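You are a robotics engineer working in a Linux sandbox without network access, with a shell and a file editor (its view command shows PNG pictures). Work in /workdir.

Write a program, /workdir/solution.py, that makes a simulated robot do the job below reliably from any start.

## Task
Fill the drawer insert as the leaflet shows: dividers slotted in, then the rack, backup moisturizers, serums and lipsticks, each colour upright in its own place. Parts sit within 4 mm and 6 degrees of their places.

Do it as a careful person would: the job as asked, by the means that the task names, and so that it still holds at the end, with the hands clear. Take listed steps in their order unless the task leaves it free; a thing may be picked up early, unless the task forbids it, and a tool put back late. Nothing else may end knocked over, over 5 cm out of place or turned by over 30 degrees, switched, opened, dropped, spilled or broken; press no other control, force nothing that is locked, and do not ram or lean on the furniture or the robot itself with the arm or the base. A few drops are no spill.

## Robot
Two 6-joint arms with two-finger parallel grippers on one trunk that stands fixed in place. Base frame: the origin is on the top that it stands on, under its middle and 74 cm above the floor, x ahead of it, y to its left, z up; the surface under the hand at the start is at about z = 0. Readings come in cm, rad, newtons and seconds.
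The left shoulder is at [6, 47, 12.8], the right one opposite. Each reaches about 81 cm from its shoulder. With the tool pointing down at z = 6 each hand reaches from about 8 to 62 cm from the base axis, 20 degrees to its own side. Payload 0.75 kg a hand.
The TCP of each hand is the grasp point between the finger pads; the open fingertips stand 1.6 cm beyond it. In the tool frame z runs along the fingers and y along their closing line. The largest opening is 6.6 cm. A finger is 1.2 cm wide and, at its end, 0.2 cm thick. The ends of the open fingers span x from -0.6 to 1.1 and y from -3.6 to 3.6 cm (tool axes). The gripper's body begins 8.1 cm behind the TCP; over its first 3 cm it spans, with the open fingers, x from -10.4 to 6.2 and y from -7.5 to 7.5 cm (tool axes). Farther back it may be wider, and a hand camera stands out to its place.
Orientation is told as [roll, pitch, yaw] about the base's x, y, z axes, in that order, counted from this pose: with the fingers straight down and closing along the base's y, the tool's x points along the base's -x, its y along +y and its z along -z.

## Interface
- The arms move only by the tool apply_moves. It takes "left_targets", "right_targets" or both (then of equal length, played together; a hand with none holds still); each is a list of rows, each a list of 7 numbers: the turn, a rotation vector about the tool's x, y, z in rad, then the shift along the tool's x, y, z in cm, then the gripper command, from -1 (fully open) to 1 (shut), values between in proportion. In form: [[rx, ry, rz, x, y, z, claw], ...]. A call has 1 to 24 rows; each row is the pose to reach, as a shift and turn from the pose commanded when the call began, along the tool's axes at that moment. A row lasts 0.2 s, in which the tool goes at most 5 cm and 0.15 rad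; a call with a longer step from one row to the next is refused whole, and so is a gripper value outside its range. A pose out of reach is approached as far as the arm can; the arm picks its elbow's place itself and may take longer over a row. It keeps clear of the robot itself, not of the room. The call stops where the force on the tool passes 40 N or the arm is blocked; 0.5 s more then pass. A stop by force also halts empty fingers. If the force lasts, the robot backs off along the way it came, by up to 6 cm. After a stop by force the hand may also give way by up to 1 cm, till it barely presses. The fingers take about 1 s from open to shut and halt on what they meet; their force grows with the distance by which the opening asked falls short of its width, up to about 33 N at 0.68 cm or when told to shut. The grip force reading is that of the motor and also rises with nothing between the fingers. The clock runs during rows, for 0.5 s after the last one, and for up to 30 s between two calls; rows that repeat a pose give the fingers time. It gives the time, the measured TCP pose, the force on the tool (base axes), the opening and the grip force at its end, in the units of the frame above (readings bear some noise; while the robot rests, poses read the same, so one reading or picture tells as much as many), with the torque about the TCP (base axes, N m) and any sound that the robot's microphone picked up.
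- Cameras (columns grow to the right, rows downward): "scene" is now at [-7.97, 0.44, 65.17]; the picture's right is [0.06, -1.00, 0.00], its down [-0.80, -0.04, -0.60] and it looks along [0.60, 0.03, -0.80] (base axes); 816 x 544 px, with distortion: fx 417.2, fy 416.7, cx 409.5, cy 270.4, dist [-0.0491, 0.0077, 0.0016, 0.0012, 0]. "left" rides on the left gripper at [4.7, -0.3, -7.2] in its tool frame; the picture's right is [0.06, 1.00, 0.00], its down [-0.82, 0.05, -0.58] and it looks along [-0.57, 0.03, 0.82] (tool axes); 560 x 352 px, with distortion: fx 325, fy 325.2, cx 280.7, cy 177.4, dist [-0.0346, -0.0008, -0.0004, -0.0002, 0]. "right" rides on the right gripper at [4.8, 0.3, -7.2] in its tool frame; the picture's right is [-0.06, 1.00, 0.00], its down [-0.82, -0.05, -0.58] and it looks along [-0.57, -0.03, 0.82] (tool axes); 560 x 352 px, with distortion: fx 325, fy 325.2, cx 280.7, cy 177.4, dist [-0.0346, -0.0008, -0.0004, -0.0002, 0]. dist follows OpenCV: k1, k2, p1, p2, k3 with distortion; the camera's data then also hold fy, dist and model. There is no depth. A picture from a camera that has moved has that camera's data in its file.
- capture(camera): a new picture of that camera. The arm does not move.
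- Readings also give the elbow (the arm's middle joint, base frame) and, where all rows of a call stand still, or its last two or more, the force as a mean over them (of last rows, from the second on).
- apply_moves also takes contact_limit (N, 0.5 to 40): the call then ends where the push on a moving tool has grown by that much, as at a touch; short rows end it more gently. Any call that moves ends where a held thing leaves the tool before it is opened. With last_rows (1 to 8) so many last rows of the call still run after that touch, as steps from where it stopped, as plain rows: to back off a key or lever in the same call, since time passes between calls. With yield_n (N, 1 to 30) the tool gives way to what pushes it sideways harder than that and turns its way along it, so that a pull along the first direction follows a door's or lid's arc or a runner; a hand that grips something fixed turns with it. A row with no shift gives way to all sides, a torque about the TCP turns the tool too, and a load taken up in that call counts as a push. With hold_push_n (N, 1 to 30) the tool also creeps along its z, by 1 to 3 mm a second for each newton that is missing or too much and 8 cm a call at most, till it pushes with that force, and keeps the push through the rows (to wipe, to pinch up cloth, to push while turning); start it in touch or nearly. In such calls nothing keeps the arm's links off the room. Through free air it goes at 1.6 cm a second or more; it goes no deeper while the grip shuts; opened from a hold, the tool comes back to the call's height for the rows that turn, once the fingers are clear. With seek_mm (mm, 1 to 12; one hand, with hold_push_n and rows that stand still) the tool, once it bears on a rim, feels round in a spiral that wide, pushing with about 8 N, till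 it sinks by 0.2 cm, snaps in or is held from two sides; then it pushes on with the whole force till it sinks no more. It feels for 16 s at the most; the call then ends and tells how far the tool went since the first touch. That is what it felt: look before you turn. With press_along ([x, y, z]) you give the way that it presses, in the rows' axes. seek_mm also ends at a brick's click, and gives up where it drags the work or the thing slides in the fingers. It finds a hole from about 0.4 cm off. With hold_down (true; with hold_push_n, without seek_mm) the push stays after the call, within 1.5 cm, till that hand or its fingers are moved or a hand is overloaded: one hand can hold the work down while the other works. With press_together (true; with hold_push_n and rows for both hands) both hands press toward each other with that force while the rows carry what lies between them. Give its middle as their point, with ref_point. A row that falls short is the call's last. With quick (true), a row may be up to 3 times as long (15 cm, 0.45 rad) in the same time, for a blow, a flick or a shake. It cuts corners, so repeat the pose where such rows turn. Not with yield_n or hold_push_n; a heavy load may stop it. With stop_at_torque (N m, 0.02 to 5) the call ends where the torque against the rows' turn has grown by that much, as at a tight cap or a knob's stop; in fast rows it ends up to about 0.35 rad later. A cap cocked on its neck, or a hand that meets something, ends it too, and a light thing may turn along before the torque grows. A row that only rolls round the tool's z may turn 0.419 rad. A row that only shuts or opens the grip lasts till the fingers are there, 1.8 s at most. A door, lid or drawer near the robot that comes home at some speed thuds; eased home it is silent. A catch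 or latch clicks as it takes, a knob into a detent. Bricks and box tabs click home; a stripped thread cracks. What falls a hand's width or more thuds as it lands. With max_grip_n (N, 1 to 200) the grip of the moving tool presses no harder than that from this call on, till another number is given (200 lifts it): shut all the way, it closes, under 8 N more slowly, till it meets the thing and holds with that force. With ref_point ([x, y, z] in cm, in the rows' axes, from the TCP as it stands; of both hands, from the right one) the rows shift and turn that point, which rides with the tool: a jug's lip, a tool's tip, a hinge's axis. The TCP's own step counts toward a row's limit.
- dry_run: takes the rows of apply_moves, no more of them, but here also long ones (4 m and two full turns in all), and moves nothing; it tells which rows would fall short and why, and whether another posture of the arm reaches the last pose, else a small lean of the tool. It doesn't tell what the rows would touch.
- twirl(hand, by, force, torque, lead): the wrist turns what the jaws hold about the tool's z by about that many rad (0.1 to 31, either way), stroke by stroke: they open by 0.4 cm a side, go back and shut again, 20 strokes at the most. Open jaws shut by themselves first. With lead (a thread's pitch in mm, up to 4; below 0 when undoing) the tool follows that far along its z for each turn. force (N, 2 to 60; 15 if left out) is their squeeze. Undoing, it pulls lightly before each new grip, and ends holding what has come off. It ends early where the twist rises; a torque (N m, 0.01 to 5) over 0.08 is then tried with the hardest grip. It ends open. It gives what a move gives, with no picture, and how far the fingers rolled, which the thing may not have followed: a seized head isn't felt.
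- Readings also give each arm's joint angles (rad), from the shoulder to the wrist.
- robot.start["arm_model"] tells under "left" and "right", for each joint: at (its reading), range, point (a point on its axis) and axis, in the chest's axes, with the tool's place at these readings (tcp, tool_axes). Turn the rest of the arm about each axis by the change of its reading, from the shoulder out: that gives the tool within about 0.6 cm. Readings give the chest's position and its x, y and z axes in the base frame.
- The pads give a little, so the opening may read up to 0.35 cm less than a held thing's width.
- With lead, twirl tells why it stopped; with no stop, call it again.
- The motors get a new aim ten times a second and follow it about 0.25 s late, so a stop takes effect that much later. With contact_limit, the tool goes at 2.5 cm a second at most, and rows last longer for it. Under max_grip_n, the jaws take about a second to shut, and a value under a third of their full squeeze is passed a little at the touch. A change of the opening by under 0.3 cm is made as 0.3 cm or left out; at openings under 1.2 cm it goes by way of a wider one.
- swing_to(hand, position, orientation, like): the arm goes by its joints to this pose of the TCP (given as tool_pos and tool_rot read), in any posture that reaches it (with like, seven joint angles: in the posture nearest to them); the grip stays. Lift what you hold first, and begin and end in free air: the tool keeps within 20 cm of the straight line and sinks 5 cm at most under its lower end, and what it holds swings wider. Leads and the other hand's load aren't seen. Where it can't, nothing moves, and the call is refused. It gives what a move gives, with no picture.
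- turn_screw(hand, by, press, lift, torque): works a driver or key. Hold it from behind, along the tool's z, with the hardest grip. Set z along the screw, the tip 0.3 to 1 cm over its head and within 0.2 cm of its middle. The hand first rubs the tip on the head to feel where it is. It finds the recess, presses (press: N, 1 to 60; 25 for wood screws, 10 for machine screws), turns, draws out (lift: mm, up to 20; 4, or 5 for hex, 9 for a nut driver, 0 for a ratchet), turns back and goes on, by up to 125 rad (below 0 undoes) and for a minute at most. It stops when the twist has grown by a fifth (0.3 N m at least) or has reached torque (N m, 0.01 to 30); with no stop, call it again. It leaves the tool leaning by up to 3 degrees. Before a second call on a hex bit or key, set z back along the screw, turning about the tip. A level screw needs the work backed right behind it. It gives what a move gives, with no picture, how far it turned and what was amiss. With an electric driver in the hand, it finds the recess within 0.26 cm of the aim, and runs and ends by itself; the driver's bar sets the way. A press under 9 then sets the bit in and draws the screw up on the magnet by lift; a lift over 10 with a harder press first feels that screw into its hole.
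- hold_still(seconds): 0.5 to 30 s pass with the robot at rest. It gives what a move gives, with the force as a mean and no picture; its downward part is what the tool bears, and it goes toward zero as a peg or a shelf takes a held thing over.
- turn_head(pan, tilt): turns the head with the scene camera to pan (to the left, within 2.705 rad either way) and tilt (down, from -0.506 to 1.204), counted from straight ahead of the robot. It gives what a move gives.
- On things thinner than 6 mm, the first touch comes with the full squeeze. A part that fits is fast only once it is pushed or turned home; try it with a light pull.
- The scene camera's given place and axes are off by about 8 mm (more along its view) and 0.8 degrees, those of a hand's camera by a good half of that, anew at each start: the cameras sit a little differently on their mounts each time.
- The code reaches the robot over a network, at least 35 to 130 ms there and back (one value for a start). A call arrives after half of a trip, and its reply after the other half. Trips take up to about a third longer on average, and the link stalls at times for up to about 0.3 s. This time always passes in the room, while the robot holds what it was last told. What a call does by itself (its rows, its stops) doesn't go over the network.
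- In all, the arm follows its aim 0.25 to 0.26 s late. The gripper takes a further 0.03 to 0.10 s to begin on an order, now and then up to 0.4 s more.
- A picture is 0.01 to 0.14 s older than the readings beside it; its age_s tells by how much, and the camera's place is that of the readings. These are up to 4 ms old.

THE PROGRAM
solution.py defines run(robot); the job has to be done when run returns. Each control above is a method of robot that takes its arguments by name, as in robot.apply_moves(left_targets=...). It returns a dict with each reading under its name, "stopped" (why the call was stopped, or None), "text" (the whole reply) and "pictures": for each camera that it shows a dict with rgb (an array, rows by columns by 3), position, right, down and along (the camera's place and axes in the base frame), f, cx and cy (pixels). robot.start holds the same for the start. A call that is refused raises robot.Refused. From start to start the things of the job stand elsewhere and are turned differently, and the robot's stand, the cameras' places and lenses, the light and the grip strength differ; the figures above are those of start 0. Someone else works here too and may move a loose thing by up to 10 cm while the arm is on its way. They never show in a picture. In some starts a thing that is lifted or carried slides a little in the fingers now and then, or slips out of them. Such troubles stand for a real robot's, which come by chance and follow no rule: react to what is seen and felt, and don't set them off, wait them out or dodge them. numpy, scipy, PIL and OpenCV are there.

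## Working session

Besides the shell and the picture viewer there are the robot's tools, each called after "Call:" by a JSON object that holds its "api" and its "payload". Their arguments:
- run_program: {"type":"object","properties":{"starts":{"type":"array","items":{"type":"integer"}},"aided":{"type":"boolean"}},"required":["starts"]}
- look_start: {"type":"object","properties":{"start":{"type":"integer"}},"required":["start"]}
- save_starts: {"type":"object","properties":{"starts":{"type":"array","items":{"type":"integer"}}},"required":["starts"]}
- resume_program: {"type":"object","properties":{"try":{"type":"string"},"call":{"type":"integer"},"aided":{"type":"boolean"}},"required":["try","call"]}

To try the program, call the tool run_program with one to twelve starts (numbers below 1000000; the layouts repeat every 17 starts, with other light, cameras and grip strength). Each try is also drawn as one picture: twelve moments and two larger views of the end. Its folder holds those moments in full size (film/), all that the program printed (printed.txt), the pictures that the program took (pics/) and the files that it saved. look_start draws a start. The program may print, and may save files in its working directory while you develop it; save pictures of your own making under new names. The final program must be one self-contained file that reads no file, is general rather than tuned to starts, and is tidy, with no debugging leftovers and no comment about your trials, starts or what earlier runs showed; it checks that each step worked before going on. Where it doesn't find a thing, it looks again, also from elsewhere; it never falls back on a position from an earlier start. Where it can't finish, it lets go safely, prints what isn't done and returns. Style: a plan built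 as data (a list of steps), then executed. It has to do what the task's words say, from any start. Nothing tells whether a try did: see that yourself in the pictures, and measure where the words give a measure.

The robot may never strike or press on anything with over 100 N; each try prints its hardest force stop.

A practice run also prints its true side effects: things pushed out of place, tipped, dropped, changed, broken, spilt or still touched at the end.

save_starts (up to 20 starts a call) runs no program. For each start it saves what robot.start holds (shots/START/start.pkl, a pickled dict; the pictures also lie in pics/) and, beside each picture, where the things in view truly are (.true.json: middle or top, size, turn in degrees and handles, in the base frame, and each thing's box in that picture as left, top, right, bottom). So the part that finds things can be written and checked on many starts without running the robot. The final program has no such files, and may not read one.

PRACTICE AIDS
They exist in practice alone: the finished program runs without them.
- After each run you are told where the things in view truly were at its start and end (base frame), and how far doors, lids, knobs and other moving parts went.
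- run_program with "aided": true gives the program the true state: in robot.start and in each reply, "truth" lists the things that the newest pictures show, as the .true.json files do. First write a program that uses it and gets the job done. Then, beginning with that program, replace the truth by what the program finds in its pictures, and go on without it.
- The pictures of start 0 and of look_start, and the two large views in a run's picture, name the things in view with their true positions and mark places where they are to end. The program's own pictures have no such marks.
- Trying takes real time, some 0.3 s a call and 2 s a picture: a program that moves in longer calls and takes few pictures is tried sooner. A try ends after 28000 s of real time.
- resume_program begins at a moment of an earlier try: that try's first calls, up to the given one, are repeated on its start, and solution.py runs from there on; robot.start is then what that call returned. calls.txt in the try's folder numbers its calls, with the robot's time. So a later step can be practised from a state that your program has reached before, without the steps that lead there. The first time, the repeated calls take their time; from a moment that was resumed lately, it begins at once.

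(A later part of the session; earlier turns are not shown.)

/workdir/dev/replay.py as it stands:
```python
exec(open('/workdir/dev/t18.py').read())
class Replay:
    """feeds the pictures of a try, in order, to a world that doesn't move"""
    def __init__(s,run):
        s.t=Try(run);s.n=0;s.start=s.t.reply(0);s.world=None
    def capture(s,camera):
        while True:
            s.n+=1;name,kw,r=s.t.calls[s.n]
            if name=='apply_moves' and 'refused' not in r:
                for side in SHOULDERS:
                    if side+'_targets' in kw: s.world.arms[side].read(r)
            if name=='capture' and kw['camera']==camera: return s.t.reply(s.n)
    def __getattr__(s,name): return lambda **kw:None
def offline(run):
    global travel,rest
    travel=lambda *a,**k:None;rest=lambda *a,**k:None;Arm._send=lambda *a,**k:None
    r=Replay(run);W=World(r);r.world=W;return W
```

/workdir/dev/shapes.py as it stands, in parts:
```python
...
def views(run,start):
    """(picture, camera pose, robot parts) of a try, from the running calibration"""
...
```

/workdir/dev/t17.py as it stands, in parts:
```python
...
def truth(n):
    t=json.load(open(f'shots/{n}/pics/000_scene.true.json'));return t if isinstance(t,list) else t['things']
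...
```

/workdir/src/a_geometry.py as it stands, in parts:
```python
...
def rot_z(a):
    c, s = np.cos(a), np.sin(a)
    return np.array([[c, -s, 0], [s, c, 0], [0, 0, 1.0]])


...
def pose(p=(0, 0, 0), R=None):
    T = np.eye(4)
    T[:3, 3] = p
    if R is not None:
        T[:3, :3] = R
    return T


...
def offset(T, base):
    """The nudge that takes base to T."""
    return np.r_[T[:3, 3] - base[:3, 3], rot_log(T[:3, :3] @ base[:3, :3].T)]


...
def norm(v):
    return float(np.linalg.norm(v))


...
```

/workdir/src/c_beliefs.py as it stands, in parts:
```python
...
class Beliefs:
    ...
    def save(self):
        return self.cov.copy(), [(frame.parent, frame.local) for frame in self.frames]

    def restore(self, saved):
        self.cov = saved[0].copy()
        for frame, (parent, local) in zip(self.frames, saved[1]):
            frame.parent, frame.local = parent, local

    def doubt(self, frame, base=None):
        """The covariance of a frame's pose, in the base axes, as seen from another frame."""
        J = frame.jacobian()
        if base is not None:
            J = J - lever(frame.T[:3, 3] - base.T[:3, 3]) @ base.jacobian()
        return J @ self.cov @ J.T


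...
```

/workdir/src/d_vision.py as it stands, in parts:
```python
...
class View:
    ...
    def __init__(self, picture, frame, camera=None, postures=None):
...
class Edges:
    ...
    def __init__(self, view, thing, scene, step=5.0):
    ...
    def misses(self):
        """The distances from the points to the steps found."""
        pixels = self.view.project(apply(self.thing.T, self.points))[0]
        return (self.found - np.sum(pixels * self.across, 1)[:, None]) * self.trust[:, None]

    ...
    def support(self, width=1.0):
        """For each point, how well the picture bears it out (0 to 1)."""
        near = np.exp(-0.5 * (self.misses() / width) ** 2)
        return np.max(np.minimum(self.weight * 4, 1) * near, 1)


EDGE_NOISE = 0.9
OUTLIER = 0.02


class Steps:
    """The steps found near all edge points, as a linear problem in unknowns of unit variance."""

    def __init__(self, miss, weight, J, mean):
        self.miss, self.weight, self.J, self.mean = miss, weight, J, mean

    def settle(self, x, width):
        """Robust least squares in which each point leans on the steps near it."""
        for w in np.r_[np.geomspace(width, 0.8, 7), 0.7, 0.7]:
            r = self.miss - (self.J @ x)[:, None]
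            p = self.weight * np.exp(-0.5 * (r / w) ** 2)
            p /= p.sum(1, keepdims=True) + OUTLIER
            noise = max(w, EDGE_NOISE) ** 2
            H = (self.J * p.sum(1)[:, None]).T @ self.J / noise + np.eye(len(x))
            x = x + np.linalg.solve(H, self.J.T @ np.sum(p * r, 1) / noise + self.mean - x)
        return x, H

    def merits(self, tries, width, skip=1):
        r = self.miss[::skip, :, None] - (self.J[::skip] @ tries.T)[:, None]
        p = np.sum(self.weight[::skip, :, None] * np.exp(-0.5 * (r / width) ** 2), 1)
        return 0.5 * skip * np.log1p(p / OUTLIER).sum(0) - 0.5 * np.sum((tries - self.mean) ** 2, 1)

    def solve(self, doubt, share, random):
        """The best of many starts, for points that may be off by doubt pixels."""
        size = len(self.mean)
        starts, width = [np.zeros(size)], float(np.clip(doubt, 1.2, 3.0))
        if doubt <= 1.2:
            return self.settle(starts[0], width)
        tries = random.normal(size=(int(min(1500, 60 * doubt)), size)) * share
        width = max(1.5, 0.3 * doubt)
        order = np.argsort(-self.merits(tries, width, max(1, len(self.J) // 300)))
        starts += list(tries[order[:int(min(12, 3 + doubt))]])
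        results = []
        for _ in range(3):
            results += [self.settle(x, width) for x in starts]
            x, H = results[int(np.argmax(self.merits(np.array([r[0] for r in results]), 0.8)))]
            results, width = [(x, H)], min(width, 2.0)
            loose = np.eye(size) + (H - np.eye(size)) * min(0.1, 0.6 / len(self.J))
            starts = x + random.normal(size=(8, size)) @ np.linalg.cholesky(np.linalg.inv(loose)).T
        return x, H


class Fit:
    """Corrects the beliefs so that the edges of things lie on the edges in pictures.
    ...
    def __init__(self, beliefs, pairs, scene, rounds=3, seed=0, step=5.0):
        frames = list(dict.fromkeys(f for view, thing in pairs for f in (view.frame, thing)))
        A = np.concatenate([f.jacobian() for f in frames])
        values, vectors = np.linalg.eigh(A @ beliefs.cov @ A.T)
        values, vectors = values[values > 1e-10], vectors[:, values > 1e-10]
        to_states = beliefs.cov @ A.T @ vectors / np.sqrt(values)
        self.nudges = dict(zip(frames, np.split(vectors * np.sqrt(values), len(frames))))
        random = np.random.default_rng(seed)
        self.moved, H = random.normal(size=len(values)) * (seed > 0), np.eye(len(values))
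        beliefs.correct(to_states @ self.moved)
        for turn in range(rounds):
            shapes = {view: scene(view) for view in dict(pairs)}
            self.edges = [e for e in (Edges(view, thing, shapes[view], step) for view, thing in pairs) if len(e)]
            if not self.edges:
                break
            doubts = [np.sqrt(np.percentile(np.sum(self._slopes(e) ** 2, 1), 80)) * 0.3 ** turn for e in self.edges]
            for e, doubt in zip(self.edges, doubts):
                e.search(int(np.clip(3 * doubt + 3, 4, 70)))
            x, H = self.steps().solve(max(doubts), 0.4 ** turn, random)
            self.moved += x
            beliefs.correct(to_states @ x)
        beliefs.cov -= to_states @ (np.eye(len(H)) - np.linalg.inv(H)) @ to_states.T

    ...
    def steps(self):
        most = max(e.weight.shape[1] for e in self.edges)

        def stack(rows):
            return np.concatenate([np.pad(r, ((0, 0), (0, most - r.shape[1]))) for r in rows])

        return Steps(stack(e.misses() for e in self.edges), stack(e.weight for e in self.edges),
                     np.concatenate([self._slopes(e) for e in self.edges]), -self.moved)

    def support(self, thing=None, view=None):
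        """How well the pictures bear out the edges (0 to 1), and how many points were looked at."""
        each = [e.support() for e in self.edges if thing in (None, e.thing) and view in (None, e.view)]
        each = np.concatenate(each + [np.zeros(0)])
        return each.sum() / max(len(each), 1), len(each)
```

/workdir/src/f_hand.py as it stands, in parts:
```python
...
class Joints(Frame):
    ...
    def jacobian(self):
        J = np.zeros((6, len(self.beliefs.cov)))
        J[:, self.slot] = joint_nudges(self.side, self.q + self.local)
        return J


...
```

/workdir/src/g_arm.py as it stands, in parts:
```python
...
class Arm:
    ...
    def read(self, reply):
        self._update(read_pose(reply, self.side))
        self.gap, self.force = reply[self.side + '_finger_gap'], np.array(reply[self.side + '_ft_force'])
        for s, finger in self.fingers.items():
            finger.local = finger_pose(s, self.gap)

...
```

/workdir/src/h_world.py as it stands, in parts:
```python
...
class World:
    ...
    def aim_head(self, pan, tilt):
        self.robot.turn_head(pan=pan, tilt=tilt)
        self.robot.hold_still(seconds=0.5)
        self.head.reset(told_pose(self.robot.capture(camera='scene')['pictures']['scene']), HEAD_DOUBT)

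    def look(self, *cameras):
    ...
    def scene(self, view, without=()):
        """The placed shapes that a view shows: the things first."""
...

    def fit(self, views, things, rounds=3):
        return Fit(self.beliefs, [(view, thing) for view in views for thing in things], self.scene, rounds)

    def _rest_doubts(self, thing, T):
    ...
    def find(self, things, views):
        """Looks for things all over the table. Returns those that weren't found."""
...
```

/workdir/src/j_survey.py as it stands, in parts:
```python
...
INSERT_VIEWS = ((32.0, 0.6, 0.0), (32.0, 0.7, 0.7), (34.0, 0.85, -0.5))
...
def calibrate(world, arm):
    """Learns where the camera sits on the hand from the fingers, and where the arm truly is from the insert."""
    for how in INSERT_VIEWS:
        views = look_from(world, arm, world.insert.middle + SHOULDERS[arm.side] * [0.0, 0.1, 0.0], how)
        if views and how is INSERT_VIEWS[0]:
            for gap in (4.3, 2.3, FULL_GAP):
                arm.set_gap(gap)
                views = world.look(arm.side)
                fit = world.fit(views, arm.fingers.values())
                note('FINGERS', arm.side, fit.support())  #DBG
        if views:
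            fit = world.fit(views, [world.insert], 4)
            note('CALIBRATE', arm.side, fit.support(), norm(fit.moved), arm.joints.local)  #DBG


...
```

```bash
cd /workdir; export OMP_NUM_THREADS=1
python3 - <<'EOF'
s=open('src/h_world.py').read()
s=s.replace('''    def fit(self, views, things, rounds=3):
        return Fit(self.beliefs, [(view, thing) for view in views for thing in things], self.scene, rounds)
''','''    def fit(self, views, things, rounds=3, tries=1):
        """Fits things to views; of several tries the best is kept."""
        pairs, before, results = list(product(views, things)), self.beliefs.save(), []
        for seed in range(tries):
            self.beliefs.restore(before)
            fit = Fit(self.beliefs, pairs, self.scene, rounds, seed)
            results.append((fit.support()[0], fit, self.beliefs.save()))
        _, fit, after = max(results, key=lambda result: result[0])
        self.beliefs.restore(after)
        return fit
''')
open('src/h_world.py','w').write(s)
s=open('src/j_survey.py').read()
s=s.replace("fit = world.fit(views, [world.insert], 4)","fit = world.fit(views, [world.insert], 4, 12 if how is INSERT_VIEWS[0] else 3)")
open('src/j_survey.py','w').write(s)
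EOF
cat > dev/t21.py <<'EOF'
exec(open('/workdir/dev/replay.py').read())
F0=World.fit
np.set_printoptions(precision=2)
def show(d): return np.r_[d[:3],np.degrees(d[3:])]
def fit(s,views,things,rounds=3,tries=1):
    F=F0(s,views,things,rounds,tries);c=views[0].camera
    if c!='scene' and (VERB or list(things)==[s.insert]):
        a=s.arms[c];print(' ',c[0],f'{F.support()[0]:.2f} {norm(F.moved):.1f}','ins',show(offset(s.insert.T,TI)),'mount',show(offset(a.camera.local,a.told_mount)),'flex',show(offset(a.tool.local,pose()))[:3])
    return F
World.fit=fit;VERB=True
for run in sys.argv[1:]:
    n=int(run.split('start')[1])%17;tr=truth(n)[0];TI=pose((*tr['centre'][:2],.9),rot_z(np.radians(tr['yaw']+90)))
    W=offline(run);W.aim_head(0,0);v=W.look('scene');W.find([W.mat,W.insert],v);print(run,show(offset(W.insert.T,TI)),show(np.sqrt(np.diag(W.beliefs.doubt(W.insert)))))
    for a in W.arms.values(): calibrate(W,a);[W.look(a.side) for _ in range(3)]
EOF
python3 dev/t21.py 008_start{0,14}
```

```text
008_start0 [ 0.29 -0.46 -0.07 -0.8  -0.64  0.4 ] [0.37 0.38 0.37 0.51 0.44 0.61]
  l 0.57 2.1 ins [ 0.29 -0.46 -0.07 -0.8  -0.64  0.4 ] mount [ 0.02  0.52  0.49 -0.33 -0.1  -0.2 ] flex [0. 0. 0.]
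  l 0.60 1.3 ins [ 0.29 -0.46 -0.07 -0.8  -0.64  0.4 ] mount [ 0.02  0.53  0.5  -0.31 -0.15 -0.12] flex [-0.  0. -0.]
  l 0.62 2.0 ins [ 0.29 -0.46 -0.07 -0.8  -0.64  0.4 ] mount [ 0.01  0.51  0.52 -0.35 -0.13 -0.16] flex [-0.  0. -0.]
  l 0.66 5.2 ins [ 0.28 -0.34 -0.   -0.16 -0.04  0.55] mount [ 0.    0.52  0.49 -0.32 -0.13 -0.23] flex [ 0.01 -0.01  0.02]
  l 0.75 2.1 ins [ 0.29 -0.16  0.03 -0.2  -0.04  0.22] mount [ 0.    0.52  0.49 -0.32 -0.13 -0.23] flex [-0.11 -0.03  0.02]
  l 0.66 1.6 ins [ 0.37 -0.06  0.03 -0.24 -0.04 -0.13] mount [-0.    0.52  0.49 -0.32 -0.13 -0.23] flex [ 0.01 -0.09 -0.01]
  r 0.77 2.5 ins [ 0.37 -0.06  0.03 -0.24 -0.04 -0.13] mount [ 0.09 -0.03 -0.06 -0.62  0.76 -0.2 ] flex [0. 0. 0.]
  r 0.64 1.2 ins [ 0.37 -0.06  0.03 -0.24 -0.04 -0.13] mount [ 0.09 -0.03 -0.05 -0.61  0.7  -0.24] flex [-0. -0. -0.]
  r 0.68 2.1 ins [ 0.37 -0.06  0.03 -0.24 -0.04 -0.13] mount [ 0.09 -0.02 -0.05 -0.61  0.74 -0.17] flex [-0. -0. -0.]
  r 0.75 1.9 ins [ 0.26 -0.15  0.01 -0.2   0.02 -0.34] mount [ 0.09 -0.02 -0.06 -0.62  0.74 -0.17] flex [-0.01  0.    0.  ]
  r 0.81 1.6 ins [ 0.22 -0.21  0.   -0.17  0.07 -0.33] mount [ 0.09 -0.02 -0.06 -0.61  0.74 -0.17] flex [-0.09 -0.01  0.01]
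  r 0.70 2.1 ins [ 0.25 -0.24 -0.09 -0.08  0.16 -0.16] mount [ 0.09 -0.02 -0.06 -0.61  0.74 -0.17] flex [-0.06  0.15 -0.04]
008_start14 [ 1.09 -0.26 -0.   -0.05 -0.15  0.84] [0.36 0.37 0.03 0.21 0.21 0.6 ]
  l 0.34 2.5 ins [ 1.09 -0.26 -0.   -0.05 -0.15  0.84] mount [-0.22 -0.66  0.64  0.02  0.06 -0.1 ] flex [-0.  0. -0.]
  l 0.61 2.1 ins [ 1.09 -0.26 -0.   -0.05 -0.15  0.84] mount [-0.18 -0.65  0.65  0.02  0.01  0.  ] flex [0. 0. 0.]
  l 0.58 2.9 ins [ 1.09 -0.26 -0.   -0.05 -0.15  0.84] mount [-0.18 -0.67  0.65  0.    0.03 -0.11] flex [0. 0. 0.]
  l 0.64 7.3 ins [ 0.7  -0.17 -0.    0.07 -0.24 -0.69] mount [-0.21 -0.67  0.66  0.02  0.03 -0.09] flex [-0.05  0.02 -0.03]
  l 0.81 3.1 ins [ 0.4  -0.14 -0.    0.06 -0.25 -0.01] mount [-0.21 -0.67  0.67  0.02  0.03 -0.09] flex [-0.07  0.18 -0.05]
  l 0.74 3.0 ins [ 0.04  0.23 -0.    0.09 -0.19  0.22] mount [-0.21 -0.67  0.67  0.02  0.03 -0.09] flex [-0.21 -0.04  0.07]
  r 0.66 1.6 ins [ 0.04  0.23 -0.    0.09 -0.19  0.22] mount [ 0.02  0.08 -0.4  -0.28  0.43 -0.2 ] flex [ 0. -0.  0.]
  r 0.54 0.6 ins [ 0.04  0.23 -0.    0.09 -0.19  0.22] mount [ 0.02  0.08 -0.4  -0.25  0.43 -0.2 ] flex [0. 0. 0.]
  r 0.66 1.7 ins [ 0.04  0.23 -0.    0.09 -0.19  0.22] mount [ 0.02  0.09 -0.4  -0.23  0.46 -0.13] flex [0. 0. 0.]
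  r 0.77 2.2 ins [-0.12  0.1  -0.    0.14 -0.22 -0.03] mount [ 0.02  0.09 -0.4  -0.23  0.47 -0.13] flex [-0.02 -0.01 -0.02]
  r 0.79 2.2 ins [-0.2   0.   -0.    0.14 -0.23 -0.11] mount [ 0.02  0.09 -0.4  -0.23  0.47 -0.12] flex [-0.1  -0.06 -0.05]
  r 0.69 1.6 ins [-0.29 -0.11 -0.    0.13 -0.19 -0.18] mount [ 0.01  0.09 -0.4  -0.22  0.46 -0.12] flex [-0.13  0.06  0.02]
```

```bash
cd /workdir; export OMP_NUM_THREADS=1
python3 - <<'EOF'
s=open('src/d_vision.py').read()
s=s.replace('''        A = np.concatenate([f.jacobian() for f in frames])
        values, vectors = np.linalg.eigh(A @ beliefs.cov @ A.T)
        values, vectors = values[values > 1e-10], vectors[:, values > 1e-10]
        to_states = beliefs.cov @ A.T @ vectors / np.sqrt(values)
        self.nudges = dict(zip(frames, np.split(vectors * np.sqrt(values), len(frames))))
''','''        used = np.flatnonzero(np.any([f.jacobian() for f in frames], (0, 1)))
        values, vectors = np.linalg.eigh(beliefs.cov[np.ix_(used, used)])
        values, vectors = values[values > 1e-11], vectors[:, values > 1e-11]
        to_states = beliefs.cov[:, used] @ vectors / np.sqrt(values)
''')
s=s.replace('''            shapes = {view: scene(view) for view in dict(pairs)}
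''','''            shapes = {view: scene(view) for view in dict(pairs)}
            self.nudges = {f: f.jacobian() @ to_states for f in frames}
''')
s=s.replace('''    def __init__(self, miss, weight, J, mean):
        self.miss, self.weight, self.J, self.mean = miss, weight, J, mean
''','''    def __init__(self, miss, weight, worth, J, mean):
        self.miss, self.weight, self.worth, self.J, self.mean = miss, weight, worth, J, mean
''')
s=s.replace("            p /= p.sum(1, keepdims=True) + OUTLIER\n","            p *= self.worth[:, None] / (p.sum(1, keepdims=True) + OUTLIER)\n")
s=s.replace("0.5 * skip * np.log1p(p / OUTLIER).sum(0)","0.5 * skip * self.worth[::skip] @ np.log1p(p / OUTLIER)")
s=s.replace("min(0.1, 0.6 / len(self.J))","min(0.1, 0.6 / self.worth.sum())")
s=s.replace('''        return Steps(stack(e.misses() for e in self.edges), stack(e.weight for e in self.edges),
                     np.concatenate(''','''        worth = np.concatenate([np.full(len(e), POINTS_WORTH / (POINTS_WORTH + len(e))) for e in self.edges])
        return Steps(stack(e.misses() for e in self.edges), stack(e.weight for e in self.edges), worth,
                     np.concatenate(''')
s=s.replace("OUTLIER = 0.02\n","OUTLIER = 0.02\n# Points of one thing err together, so all of them tell no more than this many independent ones.\nPOINTS_WORTH = 120\n")
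open('src/d_vision.py','w').write(s)
EOF
sed -i 's/VERB=True/VERB=False/' dev/t21.py; python3 dev/t21.py 008_start{0,11,14,16}
```

```text
008_start0 [ 0.27 -0.42 -0.06 -0.64 -0.55  0.55] [0.37 0.38 0.37 0.59 0.48 0.66]
  l 0.66 1.8 ins [ 0.37 -0.43  0.08 -0.38 -0.31  0.5 ] mount [ 0.01  0.52  0.52 -0.34 -0.13 -0.18] flex [ 0.01 -0.01  0.02]
  l 0.75 1.8 ins [ 0.36 -0.28  0.11 -0.46 -0.23  0.02] mount [ 0.01  0.52  0.52 -0.34 -0.13 -0.17] flex [-0.09 -0.02  0.02]
  l 0.67 1.1 ins [ 0.4  -0.17  0.13 -0.4  -0.26 -0.3 ] mount [ 0.01  0.52  0.52 -0.34 -0.13 -0.18] flex [ 0.01 -0.06  0.01]
  r 0.75 1.0 ins [ 0.36 -0.22  0.1  -0.35 -0.24 -0.38] mount [ 0.08 -0.02 -0.03 -0.58  0.73 -0.16] flex [-0.01  0.   -0.  ]
  r 0.81 1.6 ins [ 0.29 -0.27  0.05 -0.27 -0.12 -0.36] mount [ 0.08 -0.02 -0.03 -0.58  0.72 -0.15] flex [-0.08 -0.01  0.03]
  r 0.70 1.7 ins [ 0.34 -0.25 -0.05 -0.13 -0.01 -0.14] mount [ 0.08 -0.02 -0.03 -0.57  0.72 -0.15] flex [-0.04  0.1  -0.05]
008_start11 [-0.75 -0.09  0.   -0.    0.41 -0.44] [0.36 0.37 0.03 0.22 0.21 0.66]
  l 0.56 3.0 ins [-0.33 -0.23  0.    0.06  0.53 -0.89] mount [-0.52  0.39  1.24  0.4  -0.07  0.1 ] flex [ 0.04 -0.03  0.03]
  l 0.63 2.3 ins [-0.37 -0.16  0.    0.01  0.63 -1.02] mount [-0.52  0.39  1.24  0.39 -0.08  0.1 ] flex [-0.03  0.02  0.09]
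  l 0.73 4.0 ins [-0.39 -0.2   0.01 -0.07  0.93 -1.2 ] mount [-0.52  0.38  1.24  0.37 -0.09  0.09] flex [-0.08 -0.02 -0.1 ]
  r 0.69 2.3 ins [-0.12  0.03  0.01 -0.14  0.99 -0.82] mount [ 0.04  0.07 -0.33 -0.27  0.21 -0.08] flex [0.05 0.01 0.03]
  r 0.58 2.9 ins [-0.06  0.04  0.01 -0.09  1.09 -0.59] mount [ 0.04  0.07 -0.33 -0.25  0.2  -0.07] flex [-0.08  0.01  0.13]
  r 0.80 3.9 ins [ 0.09  0.21  0.01  0.    1.29 -0.2 ] mount [ 0.04  0.07 -0.33 -0.22  0.19 -0.06] flex [-0.06  0.06 -0.13]
008_start14 [ 1.11 -0.27 -0.   -0.03 -0.12  0.94] [0.36 0.38 0.03 0.22 0.21 0.66]
  l 0.63 2.6 ins [ 0.86 -0.09 -0.   -0.09 -0.18  0.88] mount [-0.19 -0.66  0.66 -0.    0.05 -0.12] flex [-0.03  0.   -0.02]
  l 0.81 2.5 ins [ 0.59  0.15 -0.   -0.09 -0.2   1.08] mount [-0.19 -0.66  0.66 -0.01  0.04 -0.12] flex [-0.11  0.08 -0.05]
  l 0.74 2.4 ins [ 0.37  0.5  -0.   -0.07 -0.17  1.12] mount [-0.19 -0.66  0.67 -0.01  0.04 -0.12] flex [-0.15 -0.09  0.04]
  r 0.77 2.4 ins [ 0.08  0.23 -0.   -0.01 -0.22  0.65] mount [ 0.02  0.1  -0.4  -0.21  0.44 -0.11] flex [-0.04 -0.01 -0.03]
  r 0.79 2.2 ins [-0.08  0.11 -0.    0.01 -0.22  0.39] mount [ 0.02  0.1  -0.4  -0.19  0.44 -0.1 ] flex [-0.07 -0.1  -0.04]
  r 0.69 1.8 ins [-0.23 -0.02 -0.   -0.   -0.19  0.18] mount [ 0.02  0.1  -0.39 -0.19  0.44 -0.1 ] flex [-0.14  0.02  0.02]
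008_start16 [ 1.33 -0.31  0.42 -0.24 -0.46 -0.19] [0.37 0.38 0.37 0.58 0.48 0.66]
  l 0.67 2.2 ins [ 1.11 -0.17  0.28 -0.64 -0.74 -0.11] mount [ 0.41  0.68 -0.43  0.39 -0.32 -0.12] flex [-0.03  0.01 -0.02]
  l 0.80 2.5 ins [ 0.83  0.03  0.27 -0.72 -0.7   0.14] mount [ 0.41  0.68 -0.43  0.38 -0.33 -0.13] flex [-0.1   0.09 -0.03]
  l 0.78 2.2 ins [ 0.57  0.3   0.31 -0.42 -0.56  0.42] mount [ 0.41  0.68 -0.43  0.39 -0.35 -0.12] flex [-0.13 -0.03  0.03]
  r 0.85 1.5 ins [ 0.53  0.23  0.24 -0.35 -0.56  0.39] mount [ 0.25 -0.51  0.61 -0.26  0.08  0.12] flex [-0.02  0.01 -0.01]
  r 0.80 1.7 ins [ 0.43  0.2   0.2  -0.24 -0.44  0.31] mount [ 0.25 -0.51  0.61 -0.25  0.08  0.12] flex [-0.07 -0.04  0.03]
  r 0.82 1.4 ins [ 0.43  0.24  0.11 -0.11 -0.29  0.42] mount [ 0.25 -0.51  0.61 -0.25  0.08  0.13] flex [-0.06  0.06 -0.05]
```

```bash
cd /workdir; wc -l src/*.py dev/*.py; ls runs
```

```text
   110 src/a_geometry.py
   233 src/b_models.py
    69 src/b_parts.py
    40 src/b_r_things.py
    87 src/c_beliefs.py
   243 src/d_vision.py
   155 src/e_finding.py
   106 src/f_hand.py
   138 src/g_arm.py
   157 src/h_world.py
   115 src/i_motion.py
    58 src/j_survey.py
    52 dev/base0.py
     6 dev/build.py
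    27 dev/bundle.py
    28 dev/calib_insert.py
    45 dev/calib_insert2.py
    14 dev/camposes.py
    24 dev/debug.py
    37 dev/fingers.py
    88 dev/lib.py
    15 dev/mont.py
    18 dev/plot.py
    17 dev/replay.py
    64 dev/shapes.py
    21 dev/t1.py
    15 dev/t10.py
    18 dev/t11.py
    12 dev/t12.py
    22 dev/t13.py
    21 dev/t14.py
    13 dev/t15.py
    11 dev/t16.py
    30 dev/t17.py
    28 dev/t18.py
     7 dev/t19.py
    16 dev/t2.py
     8 dev/t20.py
    14 dev/t21.py
    23 dev/t3.py
    11 dev/t4.py
    15 dev/t5.py
    11 dev/t6.py
     8 dev/t7.py
     9 dev/t8.py
    17 dev/t9.py
    30 dev/x_collect.py
     3 dev/x_survey.py
  2309 total
002_start11
003_start2
004_start1
004_start3
004_start5
005_start1
005_start2
005_start3
006_start1
006_start3
007_start0
007_start4
008_start0
008_start10
008_start11
008_start14
008_start15
008_start16
008_start4
008_start8
```

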